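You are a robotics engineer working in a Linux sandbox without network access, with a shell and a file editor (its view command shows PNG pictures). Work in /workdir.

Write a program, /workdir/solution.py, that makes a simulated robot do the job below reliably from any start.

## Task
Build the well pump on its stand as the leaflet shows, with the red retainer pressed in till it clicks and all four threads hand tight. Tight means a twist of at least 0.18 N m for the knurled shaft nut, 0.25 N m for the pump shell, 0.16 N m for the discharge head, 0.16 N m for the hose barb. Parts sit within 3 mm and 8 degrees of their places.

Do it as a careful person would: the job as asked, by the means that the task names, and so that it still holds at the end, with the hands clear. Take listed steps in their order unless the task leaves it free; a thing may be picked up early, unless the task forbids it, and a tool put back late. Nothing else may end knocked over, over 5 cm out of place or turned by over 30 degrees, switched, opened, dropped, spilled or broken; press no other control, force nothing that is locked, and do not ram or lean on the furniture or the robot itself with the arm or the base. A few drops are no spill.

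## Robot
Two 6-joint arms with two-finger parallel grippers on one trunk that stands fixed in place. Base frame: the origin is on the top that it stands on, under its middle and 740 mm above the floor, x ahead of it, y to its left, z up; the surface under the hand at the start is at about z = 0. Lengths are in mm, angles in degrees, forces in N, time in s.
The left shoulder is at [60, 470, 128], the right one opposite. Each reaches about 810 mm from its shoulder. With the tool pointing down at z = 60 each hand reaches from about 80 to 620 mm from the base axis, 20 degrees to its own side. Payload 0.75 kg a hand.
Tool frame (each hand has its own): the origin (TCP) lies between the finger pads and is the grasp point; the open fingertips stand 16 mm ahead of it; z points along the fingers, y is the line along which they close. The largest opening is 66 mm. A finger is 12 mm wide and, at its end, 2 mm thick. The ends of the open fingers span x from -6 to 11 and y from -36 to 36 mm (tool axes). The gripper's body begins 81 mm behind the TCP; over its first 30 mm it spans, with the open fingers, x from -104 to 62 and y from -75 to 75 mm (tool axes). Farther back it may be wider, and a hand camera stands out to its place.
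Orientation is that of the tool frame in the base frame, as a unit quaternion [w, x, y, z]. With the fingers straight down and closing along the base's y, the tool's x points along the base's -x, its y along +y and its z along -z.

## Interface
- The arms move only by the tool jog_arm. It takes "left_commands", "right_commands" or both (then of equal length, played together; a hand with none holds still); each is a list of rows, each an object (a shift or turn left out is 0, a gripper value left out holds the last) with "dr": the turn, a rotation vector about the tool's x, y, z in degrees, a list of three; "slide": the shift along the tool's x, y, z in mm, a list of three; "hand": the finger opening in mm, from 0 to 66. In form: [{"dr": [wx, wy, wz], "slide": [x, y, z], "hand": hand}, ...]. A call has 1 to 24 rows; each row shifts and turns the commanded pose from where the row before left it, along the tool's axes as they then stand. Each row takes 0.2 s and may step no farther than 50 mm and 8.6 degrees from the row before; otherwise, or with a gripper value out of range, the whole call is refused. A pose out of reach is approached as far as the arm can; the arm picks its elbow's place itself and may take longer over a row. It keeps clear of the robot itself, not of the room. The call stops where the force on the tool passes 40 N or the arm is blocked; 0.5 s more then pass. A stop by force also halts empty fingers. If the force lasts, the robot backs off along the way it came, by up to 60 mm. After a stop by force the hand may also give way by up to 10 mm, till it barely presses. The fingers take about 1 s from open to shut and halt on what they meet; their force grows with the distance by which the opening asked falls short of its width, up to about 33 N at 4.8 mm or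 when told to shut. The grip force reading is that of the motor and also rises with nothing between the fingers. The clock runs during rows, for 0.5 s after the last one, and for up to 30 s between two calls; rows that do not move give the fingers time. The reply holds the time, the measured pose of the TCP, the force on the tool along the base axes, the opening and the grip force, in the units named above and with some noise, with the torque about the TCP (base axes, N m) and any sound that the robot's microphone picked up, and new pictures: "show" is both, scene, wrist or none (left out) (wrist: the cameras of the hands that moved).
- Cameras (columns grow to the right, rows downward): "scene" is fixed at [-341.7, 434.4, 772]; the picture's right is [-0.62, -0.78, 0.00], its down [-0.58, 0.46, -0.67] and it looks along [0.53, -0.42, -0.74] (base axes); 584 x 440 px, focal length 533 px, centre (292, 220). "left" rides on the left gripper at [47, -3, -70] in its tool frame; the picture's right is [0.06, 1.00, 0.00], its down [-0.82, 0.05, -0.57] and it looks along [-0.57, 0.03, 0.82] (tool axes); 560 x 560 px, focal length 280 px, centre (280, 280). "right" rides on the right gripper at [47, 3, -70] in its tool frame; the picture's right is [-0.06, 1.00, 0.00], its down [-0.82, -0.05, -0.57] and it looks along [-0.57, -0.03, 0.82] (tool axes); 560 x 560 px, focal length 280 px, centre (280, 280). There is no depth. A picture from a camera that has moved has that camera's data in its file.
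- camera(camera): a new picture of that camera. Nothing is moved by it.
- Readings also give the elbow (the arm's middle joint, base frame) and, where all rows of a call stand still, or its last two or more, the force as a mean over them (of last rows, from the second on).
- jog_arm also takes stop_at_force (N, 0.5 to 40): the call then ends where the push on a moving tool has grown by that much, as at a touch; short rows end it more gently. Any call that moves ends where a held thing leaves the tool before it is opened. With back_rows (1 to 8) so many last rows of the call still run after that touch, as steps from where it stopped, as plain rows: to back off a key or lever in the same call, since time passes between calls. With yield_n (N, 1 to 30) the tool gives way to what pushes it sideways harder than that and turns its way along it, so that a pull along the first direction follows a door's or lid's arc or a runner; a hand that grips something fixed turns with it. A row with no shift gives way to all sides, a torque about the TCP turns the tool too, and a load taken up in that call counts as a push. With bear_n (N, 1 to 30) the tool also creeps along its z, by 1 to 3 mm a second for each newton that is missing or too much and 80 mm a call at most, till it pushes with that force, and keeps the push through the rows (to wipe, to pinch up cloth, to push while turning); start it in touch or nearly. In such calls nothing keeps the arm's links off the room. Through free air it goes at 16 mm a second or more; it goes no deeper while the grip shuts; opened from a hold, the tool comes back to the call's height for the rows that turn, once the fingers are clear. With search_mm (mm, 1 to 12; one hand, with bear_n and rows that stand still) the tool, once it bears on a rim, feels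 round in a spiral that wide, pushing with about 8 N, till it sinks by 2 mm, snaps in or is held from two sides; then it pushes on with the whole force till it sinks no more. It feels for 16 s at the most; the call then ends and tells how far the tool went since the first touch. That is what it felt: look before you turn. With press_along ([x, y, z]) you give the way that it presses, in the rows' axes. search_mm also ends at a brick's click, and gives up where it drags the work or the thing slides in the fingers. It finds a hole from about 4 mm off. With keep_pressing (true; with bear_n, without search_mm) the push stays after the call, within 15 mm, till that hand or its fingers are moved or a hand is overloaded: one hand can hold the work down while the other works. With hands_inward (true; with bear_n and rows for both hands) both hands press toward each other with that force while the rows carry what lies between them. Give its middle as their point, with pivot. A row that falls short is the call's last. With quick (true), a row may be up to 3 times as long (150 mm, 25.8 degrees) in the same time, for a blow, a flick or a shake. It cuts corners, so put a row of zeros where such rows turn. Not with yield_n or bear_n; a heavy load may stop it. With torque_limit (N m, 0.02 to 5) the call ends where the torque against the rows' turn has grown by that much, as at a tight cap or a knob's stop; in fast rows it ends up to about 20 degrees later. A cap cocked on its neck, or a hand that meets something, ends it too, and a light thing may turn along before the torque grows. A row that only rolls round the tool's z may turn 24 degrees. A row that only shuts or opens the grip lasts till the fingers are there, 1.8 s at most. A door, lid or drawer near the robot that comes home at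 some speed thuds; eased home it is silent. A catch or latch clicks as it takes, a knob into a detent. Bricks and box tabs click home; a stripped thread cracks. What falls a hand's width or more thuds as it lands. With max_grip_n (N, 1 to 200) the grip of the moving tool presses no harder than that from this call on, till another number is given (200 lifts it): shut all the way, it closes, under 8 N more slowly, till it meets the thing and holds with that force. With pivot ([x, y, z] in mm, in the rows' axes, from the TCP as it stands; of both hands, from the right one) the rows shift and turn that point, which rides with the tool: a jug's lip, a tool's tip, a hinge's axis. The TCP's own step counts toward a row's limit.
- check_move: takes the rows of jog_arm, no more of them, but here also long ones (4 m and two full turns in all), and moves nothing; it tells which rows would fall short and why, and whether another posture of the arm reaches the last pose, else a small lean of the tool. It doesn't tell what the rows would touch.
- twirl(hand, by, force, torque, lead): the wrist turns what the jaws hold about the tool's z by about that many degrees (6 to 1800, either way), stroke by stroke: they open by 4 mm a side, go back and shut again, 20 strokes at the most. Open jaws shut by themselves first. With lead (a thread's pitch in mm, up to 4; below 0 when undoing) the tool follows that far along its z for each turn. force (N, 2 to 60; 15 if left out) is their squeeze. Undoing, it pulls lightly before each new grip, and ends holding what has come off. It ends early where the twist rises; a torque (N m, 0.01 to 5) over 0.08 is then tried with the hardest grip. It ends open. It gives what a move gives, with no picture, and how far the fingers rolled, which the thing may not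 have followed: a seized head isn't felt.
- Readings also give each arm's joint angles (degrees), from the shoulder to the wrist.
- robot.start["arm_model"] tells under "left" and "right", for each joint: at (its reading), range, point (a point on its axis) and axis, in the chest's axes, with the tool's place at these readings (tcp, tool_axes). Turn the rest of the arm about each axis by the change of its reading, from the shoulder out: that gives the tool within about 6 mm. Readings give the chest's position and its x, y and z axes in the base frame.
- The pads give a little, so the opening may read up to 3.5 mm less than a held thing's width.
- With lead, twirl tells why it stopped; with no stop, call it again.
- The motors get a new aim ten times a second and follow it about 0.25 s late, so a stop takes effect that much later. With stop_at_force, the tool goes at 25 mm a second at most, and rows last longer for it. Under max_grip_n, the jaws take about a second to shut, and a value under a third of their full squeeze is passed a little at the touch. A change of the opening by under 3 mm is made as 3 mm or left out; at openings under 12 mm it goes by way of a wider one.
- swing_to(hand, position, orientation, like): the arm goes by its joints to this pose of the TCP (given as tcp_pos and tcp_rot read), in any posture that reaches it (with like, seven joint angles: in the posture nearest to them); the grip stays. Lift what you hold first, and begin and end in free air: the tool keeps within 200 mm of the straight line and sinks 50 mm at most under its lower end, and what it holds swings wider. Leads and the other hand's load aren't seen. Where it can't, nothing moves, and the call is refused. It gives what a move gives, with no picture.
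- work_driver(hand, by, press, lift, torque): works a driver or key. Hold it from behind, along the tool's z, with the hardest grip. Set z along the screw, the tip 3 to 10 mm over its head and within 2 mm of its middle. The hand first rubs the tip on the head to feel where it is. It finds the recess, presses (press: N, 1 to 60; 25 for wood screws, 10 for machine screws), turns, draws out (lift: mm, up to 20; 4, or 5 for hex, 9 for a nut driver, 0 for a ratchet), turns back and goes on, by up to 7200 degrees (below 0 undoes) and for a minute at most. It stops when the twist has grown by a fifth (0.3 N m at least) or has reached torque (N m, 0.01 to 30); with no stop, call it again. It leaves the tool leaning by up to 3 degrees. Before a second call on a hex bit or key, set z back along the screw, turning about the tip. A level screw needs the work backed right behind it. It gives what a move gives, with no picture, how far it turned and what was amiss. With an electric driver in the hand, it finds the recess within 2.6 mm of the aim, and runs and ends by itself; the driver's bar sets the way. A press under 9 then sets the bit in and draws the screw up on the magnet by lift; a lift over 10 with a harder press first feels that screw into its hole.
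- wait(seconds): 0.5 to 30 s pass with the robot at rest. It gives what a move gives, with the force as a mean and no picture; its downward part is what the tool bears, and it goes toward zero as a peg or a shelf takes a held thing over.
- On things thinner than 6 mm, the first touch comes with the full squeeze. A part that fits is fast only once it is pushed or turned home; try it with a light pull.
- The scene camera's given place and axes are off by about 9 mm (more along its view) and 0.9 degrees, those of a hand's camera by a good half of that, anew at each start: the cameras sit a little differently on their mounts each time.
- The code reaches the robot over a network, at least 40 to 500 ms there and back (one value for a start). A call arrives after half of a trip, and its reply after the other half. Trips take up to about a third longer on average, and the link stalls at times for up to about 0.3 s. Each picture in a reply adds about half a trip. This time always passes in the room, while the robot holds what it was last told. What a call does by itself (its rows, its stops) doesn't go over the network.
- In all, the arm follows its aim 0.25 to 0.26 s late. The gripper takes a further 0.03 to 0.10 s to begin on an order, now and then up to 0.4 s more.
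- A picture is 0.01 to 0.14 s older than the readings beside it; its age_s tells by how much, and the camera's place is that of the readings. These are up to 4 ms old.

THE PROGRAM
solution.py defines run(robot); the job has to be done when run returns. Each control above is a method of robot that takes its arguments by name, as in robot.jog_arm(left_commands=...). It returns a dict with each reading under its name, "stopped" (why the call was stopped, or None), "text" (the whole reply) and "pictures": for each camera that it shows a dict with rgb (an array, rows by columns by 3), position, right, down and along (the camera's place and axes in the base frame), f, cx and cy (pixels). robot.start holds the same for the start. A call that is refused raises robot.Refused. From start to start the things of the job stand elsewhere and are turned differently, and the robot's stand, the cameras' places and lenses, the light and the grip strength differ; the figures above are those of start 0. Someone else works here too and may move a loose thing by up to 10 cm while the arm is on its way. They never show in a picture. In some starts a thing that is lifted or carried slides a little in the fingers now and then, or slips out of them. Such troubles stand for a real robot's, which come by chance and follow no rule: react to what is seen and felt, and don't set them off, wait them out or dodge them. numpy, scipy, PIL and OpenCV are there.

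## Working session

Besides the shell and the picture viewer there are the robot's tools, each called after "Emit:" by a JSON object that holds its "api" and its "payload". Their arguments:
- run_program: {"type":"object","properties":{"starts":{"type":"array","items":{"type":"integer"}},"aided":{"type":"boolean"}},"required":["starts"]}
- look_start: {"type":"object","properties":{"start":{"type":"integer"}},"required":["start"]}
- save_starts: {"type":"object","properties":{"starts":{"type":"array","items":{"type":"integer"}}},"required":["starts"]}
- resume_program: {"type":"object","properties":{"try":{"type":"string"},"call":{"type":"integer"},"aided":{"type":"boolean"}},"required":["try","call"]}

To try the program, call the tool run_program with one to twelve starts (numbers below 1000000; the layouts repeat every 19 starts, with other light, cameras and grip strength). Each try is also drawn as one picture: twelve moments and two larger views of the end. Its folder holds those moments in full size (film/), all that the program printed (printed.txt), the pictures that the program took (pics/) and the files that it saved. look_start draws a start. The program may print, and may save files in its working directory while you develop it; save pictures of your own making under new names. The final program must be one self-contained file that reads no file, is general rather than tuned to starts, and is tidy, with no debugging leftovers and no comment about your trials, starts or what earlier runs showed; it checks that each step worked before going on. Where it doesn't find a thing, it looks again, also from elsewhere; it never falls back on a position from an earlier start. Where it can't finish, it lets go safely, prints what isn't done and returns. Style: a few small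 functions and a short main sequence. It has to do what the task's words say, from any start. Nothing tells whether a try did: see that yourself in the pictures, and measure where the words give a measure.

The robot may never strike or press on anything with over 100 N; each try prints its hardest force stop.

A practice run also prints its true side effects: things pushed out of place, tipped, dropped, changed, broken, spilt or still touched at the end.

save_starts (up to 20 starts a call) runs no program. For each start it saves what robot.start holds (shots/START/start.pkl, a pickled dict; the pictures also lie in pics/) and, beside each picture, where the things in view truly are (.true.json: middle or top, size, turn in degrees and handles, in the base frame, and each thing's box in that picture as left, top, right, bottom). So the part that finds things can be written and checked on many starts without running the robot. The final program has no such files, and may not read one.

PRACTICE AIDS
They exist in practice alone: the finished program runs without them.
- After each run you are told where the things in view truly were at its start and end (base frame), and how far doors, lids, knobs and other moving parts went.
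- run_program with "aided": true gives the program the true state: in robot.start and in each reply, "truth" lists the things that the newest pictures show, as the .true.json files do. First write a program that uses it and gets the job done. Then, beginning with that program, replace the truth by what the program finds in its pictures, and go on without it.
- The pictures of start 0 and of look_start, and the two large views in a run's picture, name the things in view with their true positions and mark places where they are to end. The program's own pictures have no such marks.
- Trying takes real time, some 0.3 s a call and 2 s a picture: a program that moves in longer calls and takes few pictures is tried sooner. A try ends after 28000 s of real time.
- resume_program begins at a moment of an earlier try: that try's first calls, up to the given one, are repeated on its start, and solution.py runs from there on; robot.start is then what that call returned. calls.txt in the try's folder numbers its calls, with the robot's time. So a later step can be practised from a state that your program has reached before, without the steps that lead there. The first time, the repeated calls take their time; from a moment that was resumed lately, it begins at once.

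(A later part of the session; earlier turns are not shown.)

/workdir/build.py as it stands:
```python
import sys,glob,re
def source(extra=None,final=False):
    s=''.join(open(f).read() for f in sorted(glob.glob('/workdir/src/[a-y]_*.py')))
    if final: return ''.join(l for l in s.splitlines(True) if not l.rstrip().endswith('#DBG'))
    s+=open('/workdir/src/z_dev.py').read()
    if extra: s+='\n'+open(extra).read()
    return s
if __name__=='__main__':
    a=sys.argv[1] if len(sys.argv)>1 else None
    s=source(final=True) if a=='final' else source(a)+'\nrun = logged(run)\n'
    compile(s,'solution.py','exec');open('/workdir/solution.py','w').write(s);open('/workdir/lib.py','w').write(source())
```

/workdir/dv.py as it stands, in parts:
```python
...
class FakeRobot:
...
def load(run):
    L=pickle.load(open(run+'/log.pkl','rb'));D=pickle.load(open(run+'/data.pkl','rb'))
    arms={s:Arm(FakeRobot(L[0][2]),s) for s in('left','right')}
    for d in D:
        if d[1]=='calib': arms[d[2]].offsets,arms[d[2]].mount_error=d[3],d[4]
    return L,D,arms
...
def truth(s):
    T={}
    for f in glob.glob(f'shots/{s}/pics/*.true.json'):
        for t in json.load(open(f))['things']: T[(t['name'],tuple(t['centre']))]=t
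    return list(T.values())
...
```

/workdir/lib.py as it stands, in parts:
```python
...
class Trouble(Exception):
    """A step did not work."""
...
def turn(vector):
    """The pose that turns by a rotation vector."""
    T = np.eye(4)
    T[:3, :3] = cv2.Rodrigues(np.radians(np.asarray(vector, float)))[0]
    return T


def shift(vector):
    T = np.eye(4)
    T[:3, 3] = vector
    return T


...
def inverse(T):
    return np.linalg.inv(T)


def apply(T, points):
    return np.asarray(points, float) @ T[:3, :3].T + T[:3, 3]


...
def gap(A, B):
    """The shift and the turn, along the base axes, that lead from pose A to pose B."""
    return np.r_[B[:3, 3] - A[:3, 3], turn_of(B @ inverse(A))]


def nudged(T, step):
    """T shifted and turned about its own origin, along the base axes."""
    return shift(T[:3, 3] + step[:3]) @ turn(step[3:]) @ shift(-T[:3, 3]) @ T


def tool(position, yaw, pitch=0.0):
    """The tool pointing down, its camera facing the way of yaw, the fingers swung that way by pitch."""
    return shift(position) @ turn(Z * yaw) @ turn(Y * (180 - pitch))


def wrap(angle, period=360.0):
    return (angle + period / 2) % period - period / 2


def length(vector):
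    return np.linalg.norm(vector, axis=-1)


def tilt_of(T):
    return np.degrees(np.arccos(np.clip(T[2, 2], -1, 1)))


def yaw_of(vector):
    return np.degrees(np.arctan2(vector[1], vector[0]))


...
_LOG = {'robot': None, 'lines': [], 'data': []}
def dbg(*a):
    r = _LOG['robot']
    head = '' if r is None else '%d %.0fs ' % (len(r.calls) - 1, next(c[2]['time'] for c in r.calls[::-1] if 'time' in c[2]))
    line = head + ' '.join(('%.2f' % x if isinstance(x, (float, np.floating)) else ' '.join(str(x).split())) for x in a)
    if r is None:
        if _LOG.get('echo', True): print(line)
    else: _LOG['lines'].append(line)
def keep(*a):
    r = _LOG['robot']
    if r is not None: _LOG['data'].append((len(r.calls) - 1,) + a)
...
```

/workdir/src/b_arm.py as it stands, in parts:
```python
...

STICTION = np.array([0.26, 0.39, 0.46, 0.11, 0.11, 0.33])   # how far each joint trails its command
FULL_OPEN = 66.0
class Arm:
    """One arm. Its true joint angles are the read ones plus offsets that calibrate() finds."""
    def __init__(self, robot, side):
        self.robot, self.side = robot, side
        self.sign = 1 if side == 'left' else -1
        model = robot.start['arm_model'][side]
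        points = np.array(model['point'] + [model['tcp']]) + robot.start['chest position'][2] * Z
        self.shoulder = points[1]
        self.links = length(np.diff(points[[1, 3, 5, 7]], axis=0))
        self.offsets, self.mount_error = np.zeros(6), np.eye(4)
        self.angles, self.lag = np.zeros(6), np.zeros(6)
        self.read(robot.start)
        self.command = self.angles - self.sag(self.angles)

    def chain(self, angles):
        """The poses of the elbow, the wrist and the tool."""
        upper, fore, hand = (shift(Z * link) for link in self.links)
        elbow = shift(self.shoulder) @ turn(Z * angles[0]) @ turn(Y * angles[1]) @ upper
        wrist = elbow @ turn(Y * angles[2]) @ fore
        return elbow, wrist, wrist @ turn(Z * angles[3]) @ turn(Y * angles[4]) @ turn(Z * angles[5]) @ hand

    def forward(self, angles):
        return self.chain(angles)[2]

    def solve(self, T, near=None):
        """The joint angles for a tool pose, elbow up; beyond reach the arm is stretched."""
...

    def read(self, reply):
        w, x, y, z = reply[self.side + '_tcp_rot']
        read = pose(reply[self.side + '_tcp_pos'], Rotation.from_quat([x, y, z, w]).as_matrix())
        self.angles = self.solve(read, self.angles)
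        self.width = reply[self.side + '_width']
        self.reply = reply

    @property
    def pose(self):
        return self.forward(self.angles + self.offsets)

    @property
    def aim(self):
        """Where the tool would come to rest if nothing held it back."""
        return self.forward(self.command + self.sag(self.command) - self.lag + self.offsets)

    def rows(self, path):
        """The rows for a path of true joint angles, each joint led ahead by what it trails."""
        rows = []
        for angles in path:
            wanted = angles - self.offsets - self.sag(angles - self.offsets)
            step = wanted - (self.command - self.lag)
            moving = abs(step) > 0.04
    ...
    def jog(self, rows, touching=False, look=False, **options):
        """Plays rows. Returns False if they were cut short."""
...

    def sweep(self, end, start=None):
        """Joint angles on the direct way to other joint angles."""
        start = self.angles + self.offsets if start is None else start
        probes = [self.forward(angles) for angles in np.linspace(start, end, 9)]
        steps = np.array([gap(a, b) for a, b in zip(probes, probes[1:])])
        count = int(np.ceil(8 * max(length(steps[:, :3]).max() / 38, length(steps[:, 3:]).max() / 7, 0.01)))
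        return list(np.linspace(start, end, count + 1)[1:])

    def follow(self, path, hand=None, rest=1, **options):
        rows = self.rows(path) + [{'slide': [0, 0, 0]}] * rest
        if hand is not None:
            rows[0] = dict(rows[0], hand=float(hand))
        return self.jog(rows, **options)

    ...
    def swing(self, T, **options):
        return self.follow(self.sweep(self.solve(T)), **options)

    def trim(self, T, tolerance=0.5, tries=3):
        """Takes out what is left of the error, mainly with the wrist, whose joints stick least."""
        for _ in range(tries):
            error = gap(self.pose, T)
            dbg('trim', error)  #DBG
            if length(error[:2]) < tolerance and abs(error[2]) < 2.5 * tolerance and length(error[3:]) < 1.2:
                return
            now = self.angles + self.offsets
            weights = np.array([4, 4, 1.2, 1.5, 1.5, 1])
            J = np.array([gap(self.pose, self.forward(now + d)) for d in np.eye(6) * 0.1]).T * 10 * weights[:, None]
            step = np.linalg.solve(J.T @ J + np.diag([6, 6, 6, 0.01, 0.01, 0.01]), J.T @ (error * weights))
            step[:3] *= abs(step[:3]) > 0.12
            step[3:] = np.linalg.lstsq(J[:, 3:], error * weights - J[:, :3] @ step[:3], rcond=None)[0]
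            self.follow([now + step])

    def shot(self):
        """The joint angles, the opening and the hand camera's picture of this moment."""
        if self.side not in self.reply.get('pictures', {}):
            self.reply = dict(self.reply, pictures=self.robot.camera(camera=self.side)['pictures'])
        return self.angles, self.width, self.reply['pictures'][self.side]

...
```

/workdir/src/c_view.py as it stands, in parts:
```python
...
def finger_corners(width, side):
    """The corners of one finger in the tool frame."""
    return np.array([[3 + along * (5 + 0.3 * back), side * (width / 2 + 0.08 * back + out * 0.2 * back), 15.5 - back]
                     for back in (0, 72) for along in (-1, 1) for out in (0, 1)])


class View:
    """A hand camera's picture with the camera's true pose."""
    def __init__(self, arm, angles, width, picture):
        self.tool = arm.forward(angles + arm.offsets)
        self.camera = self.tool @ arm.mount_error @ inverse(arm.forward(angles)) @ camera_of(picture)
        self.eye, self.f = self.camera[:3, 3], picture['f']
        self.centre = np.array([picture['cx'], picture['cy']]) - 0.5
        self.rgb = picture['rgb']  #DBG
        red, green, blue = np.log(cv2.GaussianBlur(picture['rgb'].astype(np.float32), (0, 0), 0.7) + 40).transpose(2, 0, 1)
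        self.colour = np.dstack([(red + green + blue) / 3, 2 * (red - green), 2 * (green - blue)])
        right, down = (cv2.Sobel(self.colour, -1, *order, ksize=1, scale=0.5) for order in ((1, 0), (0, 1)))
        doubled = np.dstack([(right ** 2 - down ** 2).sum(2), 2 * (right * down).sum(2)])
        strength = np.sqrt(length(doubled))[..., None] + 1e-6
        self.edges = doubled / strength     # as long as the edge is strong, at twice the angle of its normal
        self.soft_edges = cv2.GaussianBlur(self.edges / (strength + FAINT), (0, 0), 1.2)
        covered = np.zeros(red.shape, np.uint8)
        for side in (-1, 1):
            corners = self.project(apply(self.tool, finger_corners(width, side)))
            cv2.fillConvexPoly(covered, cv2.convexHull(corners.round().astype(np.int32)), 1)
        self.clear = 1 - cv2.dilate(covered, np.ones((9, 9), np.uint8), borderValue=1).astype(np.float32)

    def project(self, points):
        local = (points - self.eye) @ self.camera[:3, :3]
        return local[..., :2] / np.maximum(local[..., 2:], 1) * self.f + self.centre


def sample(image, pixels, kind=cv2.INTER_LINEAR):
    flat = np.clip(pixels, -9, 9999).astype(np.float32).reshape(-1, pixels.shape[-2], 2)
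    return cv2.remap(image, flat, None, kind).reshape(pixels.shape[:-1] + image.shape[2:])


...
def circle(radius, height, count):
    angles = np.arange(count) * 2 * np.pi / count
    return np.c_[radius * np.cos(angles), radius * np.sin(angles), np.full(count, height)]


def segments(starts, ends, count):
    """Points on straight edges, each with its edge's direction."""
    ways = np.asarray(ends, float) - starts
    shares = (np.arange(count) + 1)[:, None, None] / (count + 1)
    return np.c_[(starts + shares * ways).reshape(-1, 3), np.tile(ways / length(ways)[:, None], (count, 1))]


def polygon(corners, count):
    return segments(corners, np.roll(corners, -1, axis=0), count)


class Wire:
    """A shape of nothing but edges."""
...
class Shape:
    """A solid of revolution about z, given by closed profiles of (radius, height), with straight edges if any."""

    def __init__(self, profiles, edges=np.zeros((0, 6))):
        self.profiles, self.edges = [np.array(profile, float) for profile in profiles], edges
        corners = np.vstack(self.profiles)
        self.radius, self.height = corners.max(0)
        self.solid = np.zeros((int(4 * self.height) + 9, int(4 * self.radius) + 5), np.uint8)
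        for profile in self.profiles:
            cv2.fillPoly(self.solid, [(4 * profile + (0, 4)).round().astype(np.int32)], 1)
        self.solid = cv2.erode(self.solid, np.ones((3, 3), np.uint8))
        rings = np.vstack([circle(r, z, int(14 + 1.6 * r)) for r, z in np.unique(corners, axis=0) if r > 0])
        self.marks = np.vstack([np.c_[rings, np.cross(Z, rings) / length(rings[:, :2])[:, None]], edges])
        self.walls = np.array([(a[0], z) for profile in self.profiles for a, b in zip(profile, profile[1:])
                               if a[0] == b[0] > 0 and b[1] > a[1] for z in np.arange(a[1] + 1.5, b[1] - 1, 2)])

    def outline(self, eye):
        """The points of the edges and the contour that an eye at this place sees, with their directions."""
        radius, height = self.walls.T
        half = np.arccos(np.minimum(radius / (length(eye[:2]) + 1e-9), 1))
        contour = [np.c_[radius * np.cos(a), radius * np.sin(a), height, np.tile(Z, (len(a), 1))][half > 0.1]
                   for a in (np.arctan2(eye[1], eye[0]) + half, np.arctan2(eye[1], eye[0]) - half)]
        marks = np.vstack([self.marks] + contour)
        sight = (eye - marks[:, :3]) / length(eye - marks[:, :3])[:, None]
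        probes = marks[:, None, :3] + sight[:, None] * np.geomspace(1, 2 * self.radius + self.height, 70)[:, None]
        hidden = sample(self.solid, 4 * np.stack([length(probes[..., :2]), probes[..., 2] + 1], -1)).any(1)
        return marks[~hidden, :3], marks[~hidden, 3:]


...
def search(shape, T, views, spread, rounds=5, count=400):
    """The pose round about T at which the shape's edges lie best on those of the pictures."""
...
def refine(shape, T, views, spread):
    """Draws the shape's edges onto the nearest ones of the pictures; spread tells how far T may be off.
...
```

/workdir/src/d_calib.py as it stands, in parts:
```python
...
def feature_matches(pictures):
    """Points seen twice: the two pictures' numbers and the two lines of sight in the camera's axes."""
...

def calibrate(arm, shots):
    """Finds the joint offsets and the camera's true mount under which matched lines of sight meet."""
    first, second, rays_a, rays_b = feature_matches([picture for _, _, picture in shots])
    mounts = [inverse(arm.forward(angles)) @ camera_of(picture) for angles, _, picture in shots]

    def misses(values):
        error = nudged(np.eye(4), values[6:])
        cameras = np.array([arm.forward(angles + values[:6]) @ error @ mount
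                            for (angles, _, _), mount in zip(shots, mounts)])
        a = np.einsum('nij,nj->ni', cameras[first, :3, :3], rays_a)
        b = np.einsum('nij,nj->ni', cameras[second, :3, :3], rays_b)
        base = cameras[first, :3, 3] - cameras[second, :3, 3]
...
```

```bash
cd /workdir && python - <<'E'
s=open('src/b_arm.py').read()
s=s.replace("STICTION = np.array([0.26, 0.39, 0.46, 0.11, 0.11, 0.33])","STICTION = np.array([0.26, 0.39, 0.46, 0.14, 0.14, 0.3])")
s=s.replace('''        self.angles, self.lag = np.zeros(6), np.zeros(6)
''','''        self.angles, self.lag = np.zeros(6), np.zeros(6)
        self.load = None    # the part in the fingers, its pose in the tool frame
''')
s=s.replace('''    @property
    def pose(self):
        return self.forward(self.angles + self.offsets)
''','''    @property
    def posture(self):
        return self.angles + self.offsets

    @property
    def pose(self):
        return self.forward(self.posture)
''').replace("start = self.angles + self.offsets if start is None else start","start = self.posture if start is None else start")
i=s.index('    def trim(');j=s.index('    def shot(')
s=s[:i]+'''    def trim(self, T, point=(0, 0, 0), tolerance=0.5, tries=6):
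        """Brings a point of the tool over where it is at T, by the wrist, whose joints stick least."""
        for _ in range(tries):
            error = (apply(T, point) - apply(self.pose, point))[:2]
            dbg('trim', error, gap(self.pose, T)[2:])  #DBG
            if length(error) < tolerance:
                return
            J = np.array([apply(self.forward(self.posture + d), point) - apply(self.pose, point)
                          for d in np.eye(6)[3:5]]).T[:2]
            step = np.linalg.solve(J.T @ J + 0.3 * np.eye(2), J.T @ error)
            self.follow([self.posture + np.r_[0, 0, 0, step, -step[0] * np.cos(np.radians(self.angles[4]))]])

    def grip(self, opening, **options):
        return self.jog([{'hand': float(opening)}, {'slide': [0, 0, 0]}], **options)

'''+s[j:]
open('src/b_arm.py','w').write(s)

s=open('src/c_view.py').read()
s=s.replace('''        covered = np.zeros(red.shape, np.uint8)
        for side in (-1, 1):
            corners = self.project(apply(self.tool, finger_corners(width, side)))
            cv2.fillConvexPoly(covered, cv2.convexHull(corners.round().astype(np.int32)), 1)
        self.clear = 1 - cv2.dilate(covered, np.ones((9, 9), np.uint8), borderValue=1).astype(np.float32)
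''','''        self.clear = np.pad(np.ones(np.subtract(red.shape, 8), np.float32), 4)
        for side in (-1, 1):
            self.cover(apply(self.tool, finger_corners(width, side)))

    def cover(self, points):
        """Leaves out what lies behind a thing with these corners."""
        hull = cv2.convexHull(self.project(points).round().astype(np.int32))
        cv2.fillConvexPoly(self.clear, hull, 0)
        cv2.polylines(self.clear, [hull], True, 0, 7)
''')
s=s.replace('''    """A solid of revolution about z, given by closed profiles of (radius, height), with straight edges if any."""

    def __init__(self, profiles, edges=np.zeros((0, 6))):
        self.profiles, self.edges = [np.array(profile, float) for profile in profiles], edges
        corners = np.vstack(self.profiles)
        self.radius, self.height = corners.max(0)
        self.solid = np.zeros((int(4 * self.height) + 9, int(4 * self.radius) + 5), np.uint8)
        for profile in self.profiles:
            cv2.fillPoly(self.solid, [(4 * profile + (0, 4)).round().astype(np.int32)], 1)
''','''    """A solid of revolution about z, from closed profiles of (radius, height), with straight edges if it has any.

    Cores hide what lies behind them, but show no edges of their own.
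    """

    def __init__(self, profiles, edges=np.zeros((0, 6)), cores=()):
        self.profiles = [np.array(profile, float) for profile in profiles]
        corners = np.vstack(self.profiles)
        self.radius, self.height = corners.max(0)
        self.solid = np.zeros((int(4 * self.height) + 9, int(4 * self.radius) + 5), np.uint8)
        for profile in self.profiles + [np.array(core) for core in cores]:
            cv2.fillPoly(self.solid, [(4 * profile + (0, 4)).round().astype(np.int32)], 1)
        self.hull = np.vstack([circle(self.solid[int(4 * z) + 4].nonzero()[0].max() / 4, z, 14)
                               for z in np.linspace(corners[:, 1].min() + 0.5, self.height - 0.5, int(self.height / 7) + 3)])
''')
open('src/c_view.py','w').write(s)

s=open('src/d_calib.py').read()
s=s.replace('''def calibrate(arm, shots):
    """Finds the joint offsets and the camera's true mount under which matched lines of sight meet."""
    first, second, rays_a, rays_b = feature_matches([picture for _, _, picture in shots])
''','''def calibrate(arm, shots, matches):
    """Finds the joint offsets and the camera's true mount under which matched lines of sight meet."""
    first, second, rays_a, rays_b = matches
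''')
s+='''

def find_heading(arm, shots):
    """Finds the offset of the first joint, which only the trunk's foot can tell."""
    views = best_views([View(arm, *shot) for shot in shots], 40 * Z)
    T, support = refine(TRUNK, search(TRUNK, np.eye(4), views, [25, 3, 2, 0, 0, 0], count=1500), views, [2, 2, 2, 0, 0, 0])
    dbg('trunk', T[:3, 3], support)  #DBG
    arm.offsets[0] += yaw_of(-arm.shoulder) - yaw_of(T[:3, 3] - arm.shoulder)
    return support > 0.3


def triangulated(views, matches):
    """The places of the matched points."""
    first, second, *rays = matches
    cameras = np.array([view.camera for view in views])
    a, b = (np.einsum('nij,nj->ni', cameras[k, :3, :3], ray / length(ray)[:, None]) for k, ray in zip(matches, rays))
    base, across = cameras[second, :3, 3] - cameras[first, :3, 3], np.cross(a, b)
    depth = (np.cross(base, b) * across).sum(1) / length(across) ** 2
    met = (abs((base * across).sum(1)) < 1.5 * length(across)) & (length(across) > 0.1) & (depth > 0)
    return (cameras[first, :3, 3] + depth[:, None] * a)[met]
'''
open('src/d_calib.py','w').write(s)
E
cat > src/e_parts.py <<'E'

# ---------------------------------------------------------------- the parts

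def tube(bore, radius, top, foot=0):
    return [(bore, foot), (radius, foot), (radius, top), (bore, top)]


def hexagon(flats, height):
    return circle(flats / 3 ** 0.5, height, 6)


class Kind:
    """A kind of part: its shape, how it looks from above, and where it is gripped.

    top is a ring on its upper side (inner radius, outer radius, height), colour that ring's against the table's;
    waist is the diameter and the height at which the fingers take it.
    """

    def __init__(self, name, profiles, top, colour, waist):
        self.name, self.shape, self.top, self.colour, self.waist = name, Shape(profiles), top, colour, waist


SCREEN = Kind('inlet screen', [tube(25, 28, 26)], (24, 29, 26), (0.25, -0.22, -0.35), (56, 18))
IMPELLER = Kind('impeller', [tube(13, 20, 8), tube(6.4, 9.4, 20, 2)], (12, 20, 8), (0.3, -0.2, -0.23), (19, 15.5))
DIFFUSER = Kind('diffuser', [[(22, 0), (24.5, 0), (24.5, 20), (21.7, 20), (21.7, 22.7), (10, 22.7), (10, 18.5), (22, 18.5)]],
                (8, 24, 22), (-0.43, -0.24, -0.41), (49, 10))
SLEEVE = Kind('bearing sleeve', [tube(4.4, 9.3, 12)], (0, 9, 12), (-0.5, -0.22, -0.39), (19, 8))
NUT = Kind('shaft nut', [tube(4.3, 14, 12)], (4, 14, 12), (0.1, 0.0, 0.5), (28, 8))
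SHELL = Kind('pump shell', [tube(25.3, 28, 156)], (24, 29, 156), (0.35, -0.27, -0.39), (56, 130))
HEAD = Kind('discharge head', [[(9, 0), (28, 0), (28, 28), (20, 28), (20, 42), (15.7, 42), (15.7, 24), (9, 24)]],
            (9, 28, 30), (-0.25, -0.52, -0.85), (56, 18))
POPPET = Kind('valve poppet', [[(0, 0), (7, 0), (7, 10), (14, 10), (14, 13), (6, 14), (6, 42), (0, 42)]],
              (0, 14, 13), (0.3, -0.23, -0.33), (12, 35))
RETAINER = Kind('retainer', [[(6.3, 0), (15.5, 0), (15.5, 5), (18, 5), (18, 15), (6.3, 15)]],
                (6, 18, 15), (0.0, 0.85, -0.3), (36, 11))
BARB = Kind('hose barb', [[(8.6, 0), (25, 0), (25, 24.5), (23.2, 27), (12, 27), (12, 58.5), (8.6, 58.5)]],
            (9, 25, 27), (-0.2, 0.16, 0.58), (50, 14))
STAND = Kind('stand', [[(0, 10), (28.5, 10), (28.5, 15), (24.5, 15), (24.5, 55), (21.7, 55), (21.7, 57.7), (9.5, 57.7),
                        (9.5, 59), (0, 59)], tube(0, 4, 186, 158)], (30, 62, 10), (-0.17, -0.8, -0.44), None)
PLATE = np.array([[60, 60, 10], [-60, 60, 10], [-60, -60, 10], [60, -60, 10]])
SHAFT_TOP = 186
TRUNK = Shape([[(0, 0), (50.3, 0), (50.3, 46.5), (46, 51.5), (0, 51.5)]], cores=[tube(0, 38, 51.5, 40)])


class Part:
    def __init__(self, kind, pose):
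        self.kind, self.pose = kind, pose

    def hull(self):
        return apply(self.pose, self.kind.shape.hull)


def pump_shape(built):
    """The stand with the parts (kind, height) on it. Its x axis points at the label and at a corner of the shaft."""
    profiles = STAND.shape.profiles + [profile + (0, z) for kind, z in built for profile in kind.shape.profiles]
    edges = np.vstack([polygon(PLATE, 40), segments(hexagon(11.8, 60), hexagon(11.8, 153), 25)])
    return Shape(profiles, edges, cores=[tube(0, 5.9, 158, 58)])
E
cat > src/f_find.py <<'E'

# ---------------------------------------------------------------- finding things

CELL = 2.0
TABLE = np.stack(np.meshgrid(np.arange(-110, 380, CELL), np.arange(-460, 460, CELL), 0.0, indexing='ij'), -1)[:, :, 0]
FOUND = 0.42    # the share of its edges from which a thing counts as found


def colours_at(views, points):
    """Each view's colours at the points, and how much it counts there: most from above."""
    colours, weights = [], []
    for view in views:
        pixels, sight = view.project(points), view.eye - points
        colours.append(sample(view.colour, pixels))
        weights.append(sample(view.clear, pixels) * np.maximum(sight[..., 2] / length(sight) - 0.45, 0) ** 2)
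    return np.array(colours), np.array(weights)


def table_colour(views):
    colours, weights = colours_at(views, TABLE[35:195:4, 50:-50:4])
    return np.median(colours[weights > 0.02], axis=0)


def likeness(colours, colour):
    """Above 0 where colours, taken against the table's, are nearer to this colour than to the table's."""
    scale = np.array([0.5, 1, 1])
    return np.clip((length(colours * scale) - 1.3 * length((colours - colour) * scale)) / length(colour * scale), -0.3, 1)


def likely_places(kind, views, table, taken, count):
    """The places on the table, outside the taken circles, that look most like a part of this kind."""
    inner, outer, height = kind.top
    colours, weights = colours_at(views, TABLE + Z * (height + 6))
    like = (likeness(colours - table, kind.colour) * weights).sum(0) / (weights.sum(0) + 0.02)
    radius = length(np.dstack(np.mgrid[-45:46, -45:46])) * CELL
    ring, around = (radius >= inner) & (radius <= outer), (radius > outer + 6) & (radius < outer + 16)
    score = cv2.filter2D(like, -1, 1.3 * ring / ring.sum() - around / around.sum())
    for place, reach in taken:
        score[length(TABLE[..., :2] - place[:2]) < reach + 0.5 * outer] = -1
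    for _ in range(count):
        place = TABLE.reshape(-1, 3)[score.argmax()]
        if score.max() > 0.25:
            yield place
        score[length(TABLE - place) < outer + 12] = -1


def best_views(views, point, count=5):
    """The views that show a point unhidden and from nearest."""
    shown = [view for view in views if sample(view.clear, view.project(point + circle(12, 0, 8))[None]).mean() > 0.7]
    return sorted(shown, key=lambda view: length(view.eye - point))[:count]


def locate(kind, T, views, play=6.0, lean=28.0):
    """Fits a part that stands or leans about at T. Returns its pose and the share of its edges that were found."""
    views = best_views(views, apply(T, Z * kind.top[2]))
    fits = []
    for tilt, count in ((0, 500), (lean, 3000)):
        found = search(kind.shape, T, views, [play, play, 5, tilt, tilt, 0], count=count)
        fits.append(refine(kind.shape, found, views, [2, 2, 2, tilt / 4, tilt / 4, 0]))
    return max(fits, key=lambda fit: fit[1] + 0.03 * (tilt_of(fit[0]) < 0.1))


def turned_to_socket(T, views):
    """An impeller's pose, turned so that its x axis points at a corner of its hexagonal hole."""
    socket = Wire(polygon(hexagon(12.1, 20), 10))
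    poses = [T @ turn(Z * angle) for angle in range(0, 60, 10)]
    return max((refine(socket, each, views, [0.3, 0.3, 0.1, 0.1, 0.1, 5]) for each in poses), key=lambda fit: fit[1])[0]


def locate_stand(shape, place, views):
    """Fits the stand about at a place. Returns its pose and the share of its edges that were found."""
    views = best_views(views, place + 40 * Z, 6)
    plate = Wire(polygon(PLATE, 30))
    poses = [search(plate, shift(place) @ turn(Z * yaw), views, [15, 15, 2, 0, 0, 15], count=3000) for yaw in (0, 30, 60)]
    T = max((refine(plate, each, views, [2, 2, 1, 0, 0, 2]) for each in poses), key=lambda fit: fit[1])[0]

    def lettering(side):
        colours, weights = colours_at(views, apply(side, np.mgrid[42:53, -28:29, 10:11][..., 0].T))
        weights = weights * (colours[..., 1] < 0.15)
        return (colours[..., 0] * weights).sum() / (weights.sum() + 1e-9) + (colours[..., 1] * weights).sum() / (weights.sum() + 1e-9)

    sides = [T @ turn(Z * angle) for angle in range(0, 360, 90)]
    dbg('label', np.array([lettering(side) for side in sides]))  #DBG
    return refine(shape, max(sides, key=lettering), views, [2, 2, 2, 0, 0, 1])


def leaflet_surface(points):
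    """Points all over the leaflet, which is the plane behind the parts that holds most of the given points."""
    points = points[(abs(points - (420, 0, 205)) < (190, 400, 195)).all(1)]
    a, b, c = points[np.random.default_rng(0).integers(len(points), size=(3, 300))]
    normals = np.cross(b - a, c - a)
    near = abs(points @ normals.T - (a * normals).sum(1)) < 4 * length(normals)
    points = points[near[:, near.sum(0).argmax()]]
    plane = np.linalg.lstsq(np.c_[np.ones(len(points)), points[:, 1:]], points[:, 0], rcond=None)[0]
    low, high = np.percentile(points[:, 1], [0.5, 99.5])
    y, z = (grid.ravel() for grid in np.mgrid[low - 30:high + 30:22j, 0:280:15j])
    return np.c_[plane[0] + plane[1] * y + plane[2] * z, y, z]
E
cat > src/g_plan.py <<'E'

# ---------------------------------------------------------------- room to move

GRIPPER = np.array([[[-30, -80, -115], [30, 80, -76]], [[25, -14, -125], [62, 14, -68]],
                    [[-110, -32, -150], [-30, 32, -84]], [[-42, -45, -240], [42, 45, -115]]])    # boxes, tool frame
GRIPPER_CORNERS = np.array([[box[i, 0], box[j, 1], box[k, 2]] for box in GRIPPER for i, j, k in np.ndindex(2, 2, 2)])
PADS = np.array([3, 0, 11.0])    # where the fingers hold a thing, tool frame
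WALL = 498    # the left elbow meets a wall beyond this y


def grip_on(kind, yaw, pitch):
    """The tool's pose in the frame of the part that it holds."""
    return tool(Z * kind.waist[1], yaw, pitch) @ shift(-PADS)


def slack(arm, angles):
    """How many degrees a posture is from a joint's end, the wrist's dead point, full stretch and the wall."""
    elbow = arm.chain(angles)[0]
    return min(168 - abs(angles[[0, 3, 5]]).max(), 75 - angles[1], angles[2] - 14, 158 - angles[2],
               angles[4] - 14, 120 - angles[4], (WALL - elbow[1, 3]) / 5)


def room(arm, angles, opening, points, load=None):
    """How far the arm and its load keep from the points and the table, beyond what each of its parts needs."""
    elbow, wrist, T = arm.chain(angles)
    local = apply(inverse(T), points)
    local = local[length(local + 80 * Z) < 260]
    body = np.maximum(GRIPPER[:, 0] - local[:, None], local[:, None] - GRIPPER[:, 1]).max(2)
    back, aside = 15.5 - local[:, 2], abs(local[:, 1]) - opening / 2
    fingers = np.max([abs(local[:, 0] - 3) - 5 - 0.3 * back, -aside, aside - 2 - 0.42 * back, -back, back - 92], axis=0)
    forearm = apply(inverse(wrist), points)
    forearm[:, 2] -= np.clip(forearm[:, 2], -arm.links[1], 0)
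    gaps = [body.min(initial=99) - 6, fingers.min(initial=99) - 2, length(forearm).min() - 48,
            apply(T, GRIPPER_CORNERS)[:, 2].min() - 16]
    if load:
        shape, held = load.kind.shape, apply(inverse(load.pose), local)
        gaps.append(np.max([length(held[:, :2]) - shape.radius, -held[:, 2], held[:, 2] - shape.height], axis=0).min(initial=99))
    return min(gaps)


def route(arm, goal, points):
    """A way from where the arm is to a posture, clear of the points: the direct one, or one by way of others."""
    start, chance = arm.posture, np.random.default_rng(0)
    tips = np.vstack([PADS + 5 * Z] + ([arm.load.hull()] if arm.load else []))

    def clear(angles):
        return min(room(arm, angles, arm.width, points, arm.load), apply(arm.forward(angles), tips)[:, 2].min() - 8)

    ends = [(arm.forward(angles), clear(angles)) for angles in (start, goal)]
    least = min(slack(arm, start), slack(arm, goal), 0) - 0.5

    def passable(angles):
        away = [length(gap(end, arm.forward(angles))) for end, _ in ends]
        needed = min(22, *(there - 2 + 0.15 * far for (_, there), far in zip(ends, away)))
        return slack(arm, angles) >= least and clear(angles) >= needed

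    for attempt in range(400):
        stops = [start]
        for share in np.sort(chance.uniform(0, 1, min(attempt, 1 + attempt % 2))):
            step = np.r_[chance.normal(0, 0.4, 2), chance.uniform(0, 1), 0, 0, 0] * min(40 + 4 * attempt, 260)
            between = start + share * (goal - start)
            stops.append(arm.solve(nudged(arm.forward(between), step), between))
        legs = list(zip(stops, stops[1:] + [goal]))
        if all(passable(angles) for angles in stops[1:]):
            if all(passable(angles) for a, b in legs for angles in arm.sweep(b, a, fine=2)):
                dbg('route', attempt)  #DBG
                return [angles for a, b in legs for angles in arm.sweep(b, a) + [b]][:-1]
    raise Trouble('no free way for the %s arm' % arm.side)


def awkwardness(arm, poses, opening, points, load=None):
    """What it costs to stand in each of these poses; infinite where the arm cannot."""
    cost = 0
    for T in poses:
        angles = arm.solve(T)
        free = slack(arm, angles)
        space = room(arm, angles, opening, points, load) if free > 0 else -1
        if space < 0:
            return np.inf
        cost = max(cost, 12 / (2 + space) + 20 / (3 + free) + (abs(angles[3]) + abs(angles[5])) / 200)
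    return cost
E
python - <<'E'
s=open('/workdir/src/b_arm.py').read()
s=s.replace("def sweep(self, end, start=None):","def sweep(self, end, start=None, fine=1):").replace("np.ceil(8 * max(length(steps","np.ceil(8 * fine * max(length(steps")
open('/workdir/src/b_arm.py','w').write(s)
E
cat > src/h_bench.py <<'E'

# ---------------------------------------------------------------- the bench

# Views over the left half of the table (x, y, z, yaw, pitch); the right arm takes them mirrored.
TOUR = [(200, 240, 250, 0, -10), (60, 185, 240, 0, -10), (110, 180, 222, -60, 0), (130, 180, 222, -135, -5),
        (170, 130, 215, -115, 35), (190, 110, 215, -75, 20), (200, 120, 215, -35, 35), (220, 160, 215, 10, 10),
        (180, 70, 225, -75, 35), (170, 230, 240, -45, -15)]
KIT = {'left': [DIFFUSER] * 5 + [IMPELLER] * 5 + [NUT, SLEEVE], 'right': [HEAD, RETAINER, BARB, POPPET, SHELL, SCREEN]}


class Bench:
    """What is known of the table: the loose parts, the stand, what is built on it, and the fixed things."""

    def __init__(self, robot):
        self.left, self.right = Arm(robot, 'left'), Arm(robot, 'right')
        self.parts, self.built, self.pump = [], [], pump_shape([])
        self.fixed = np.vstack([circle(r, z, 24) for r, z in ((50, 8), (50, 28), (50, 47), (45, 68), (33, 88), (33, 108))]
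                               + [circle(24, z, 10) - X * 0.3 * (z - 110) for z in range(125, 480, 20)]
                               + [circle(r, z, 30) + arm.shoulder * (1, 1, 0) for arm in (self.left, self.right)
                                  for r, z in ((98, 15), (70, 45), (65, 75), (60, 110), (55, 145))])

    def obstacles(self, arm, without=None):
        """Points on everything that this arm has to keep clear of."""
        plate = np.mgrid[-60:61:20, -60:61:20, 10:11].reshape(3, -1).T
        return np.vstack([self.fixed, apply(arm.stand, np.vstack([self.pump.hull, plate]))]
                         + [part.hull() for part in self.parts if part is not without])

    def taken(self, arm):
        """The circles on the table where no further part can be."""
        return ([(np.zeros(3), 52), (self.left.shoulder, 90), (self.right.shoulder, 90), (arm.stand[:3, 3], 30)]
                + [(apply(part.pose, Z * z), part.kind.shape.radius) for part in self.parts
                   for z in np.arange(10, part.kind.shape.height, 30)])

    def travel(self, arm, T, **options):
        return arm.follow(route(arm, arm.solve(T), self.obstacles(arm)), **options)

    def park(self, arm):
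        self.travel(arm, tool([200, 260 * arm.sign, 250], -30 * arm.sign))


def find_parts(bench, arm, kinds, views):
    """Adds the parts of these kinds that the views show to the bench. Returns the kinds still missing."""
    missing = list(kinds)
    for kind in dict.fromkeys(kinds):
        for place in likely_places(kind, views, arm.table, bench.taken(arm), missing.count(kind) + 4):
            T, support = locate(kind, shift(place + 6 * Z), views)
            dbg('found' if support > FOUND else 'not', kind.name, T[:3, 3], tilt_of(T), support)  #DBG
            if support > FOUND:
                bench.parts.append(Part(kind, T))
                missing.remove(kind)
            if kind not in missing:
                break
    return missing


def survey(bench, arm):
    """Looks over the arm's half of the table, calibrates the arm, and finds the stand and the parts there."""
    shots = []
    for x, y, z, yaw, pitch in TOUR:
        arm.swing(tool([x, y * arm.sign, z], yaw * arm.sign, pitch), rest=2, look=True)
        shots.append(arm.shot())
    matches = feature_matches([picture for _, _, picture in shots])
    if not (calibrate(arm, shots, matches) and find_heading(arm, shots)):
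        raise Trouble('the %s arm could not be calibrated' % arm.side)
    keep('calib', arm.side, arm.offsets, arm.mount_error)  #DBG
    views = [View(arm, *shot) for shot in shots]
    arm.table = table_colour(views)
    place = next(likely_places(STAND, views, arm.table, [], 1))
    arm.stand, support = locate_stand(bench.pump, place, views)
    dbg('stand', arm.stand[:3, 3], yaw_of(arm.stand[:, 0]), support)  #DBG
    bench.fixed = np.vstack([bench.fixed, leaflet_surface(triangulated(views, matches))])
    return find_parts(bench, arm, KIT[arm.side], views)
E
python build.py; cat > t1.py <<'E'
from dv import *
import time
for s in map(int,sys.argv[1:]):
    L,D,A=load(f'runs/006_start{s}');b=Bench(FakeRobot(L[0][2]));lib._LOG['echo']=True
    t=[t for t in truth(s) if t['name']=='pump stand'][0];print('TRUE',t['centre'],wrap(t['yaw']-90))
    for arm in (b.right,b.left):
        S=iter([x.a[1:] for x in shots(L,A[arm.side]).values()]);arm.swing=lambda *a,**k:0;arm.shot=lambda:next(S)
        print('missing',[k.name for k in survey(b,arm)])
    for arm in (b.right,b.left): del arm.swing,arm.shot
    pickle.dump(b,open(f'tmp/bench{s}.pkl','wb'))
E
export OMP_NUM_THREADS=1; python t1.py 0 1 4 6 > tmp/a.txt & python t1.py 11 12 14 18 > tmp/b.txt; wait; cat tmp/a.txt tmp/b.txt | grep -v -e '^found' -e fingers -e calib -e 'not pump' | cut -c1-100 | paste -sd' ' | sed 's/TRUE/\nTRUE/g'
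```

```text
Traceback (most recent call last):
  File "/workdir/t1.py", line 1, in <module>
    from dv import *
  File "/workdir/dv.py", line 3, in <module>
    import lib
  File "/workdir/lib.py", line 539, in <module>
    STAND = Kind('stand', [[(0, 10), (28.5, 10), (28.5, 15), (24.5, 15), (24.5, 55), (21.7, 55), (21.7, 57.7), (9.5, 57.7),
  File "/workdir/lib.py", line 521, in __init__
    self.name, self.shape, self.top, self.colour, self.waist = name, Shape(profiles), top, colour, waist
                                                                     ~~~~~^^^^^^^^^^
  File "/workdir/lib.py", line 334, in __init__
    self.hull = np.vstack([circle(self.solid[int(4 * z) + 4].nonzero()[0].max() / 4, z, 14)
                                  ~~~~~~~~~~~~~~~~~~~~~~~~~~~~~~~~~~~~~~~~~~~^^
ValueError: zero-size array to reduction operation maximum which has no identity
Traceback (most recent call last):
  File "/workdir/t1.py", line 1, in <module>
    from dv import *
  File "/workdir/dv.py", line 3, in <module>
    import lib
  File "/workdir/lib.py", line 539, in <module>
    STAND = Kind('stand', [[(0, 10), (28.5, 10), (28.5, 15), (24.5, 15), (24.5, 55), (21.7, 55), (21.7, 57.7), (9.5, 57.7),
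  File "/workdir/lib.py", line 521, in __init__
    self.name, self.shape, self.top, self.colour, self.waist = name, Shape(profiles), top, colour, waist
                                                                     ~~~~~^^^^^^^^^^
  File "/workdir/lib.py", line 334, in __init__
    self.hull = np.vstack([circle(self.solid[int(4 * z) + 4].nonzero()[0].max() / 4, z, 14)
                                  ~~~~~~~~~~~~~~~~~~~~~~~~~~~~~~~~~~~~~~~~~~~^^
ValueError: zero-size array to reduction operation maximum which has no identity
```

```bash
cd /workdir && ls && wc -l src/*.py
```

```text
ba.py
base0.py
build.py
cal.py
dev0.py
dump.py
dv.py
e1.py
e2.py
fit.py
fr.py
fr2.py
g2.py
g3.py
g4.py
geo.py
jt.py
kin.py
lib.py
mont.py
pics
runs
sfm.py
shots
solution.py
src
start0
t1.py
t2.py
t3.py
tmp
tomo.py
   80 src/a_head.py
  156 src/b_arm.py
  179 src/c_view.py
   86 src/d_calib.py
   57 src/e_parts.py
   97 src/f_find.py
   81 src/g_plan.py
   72 src/h_bench.py
   32 src/z_dev.py
  840 total
```

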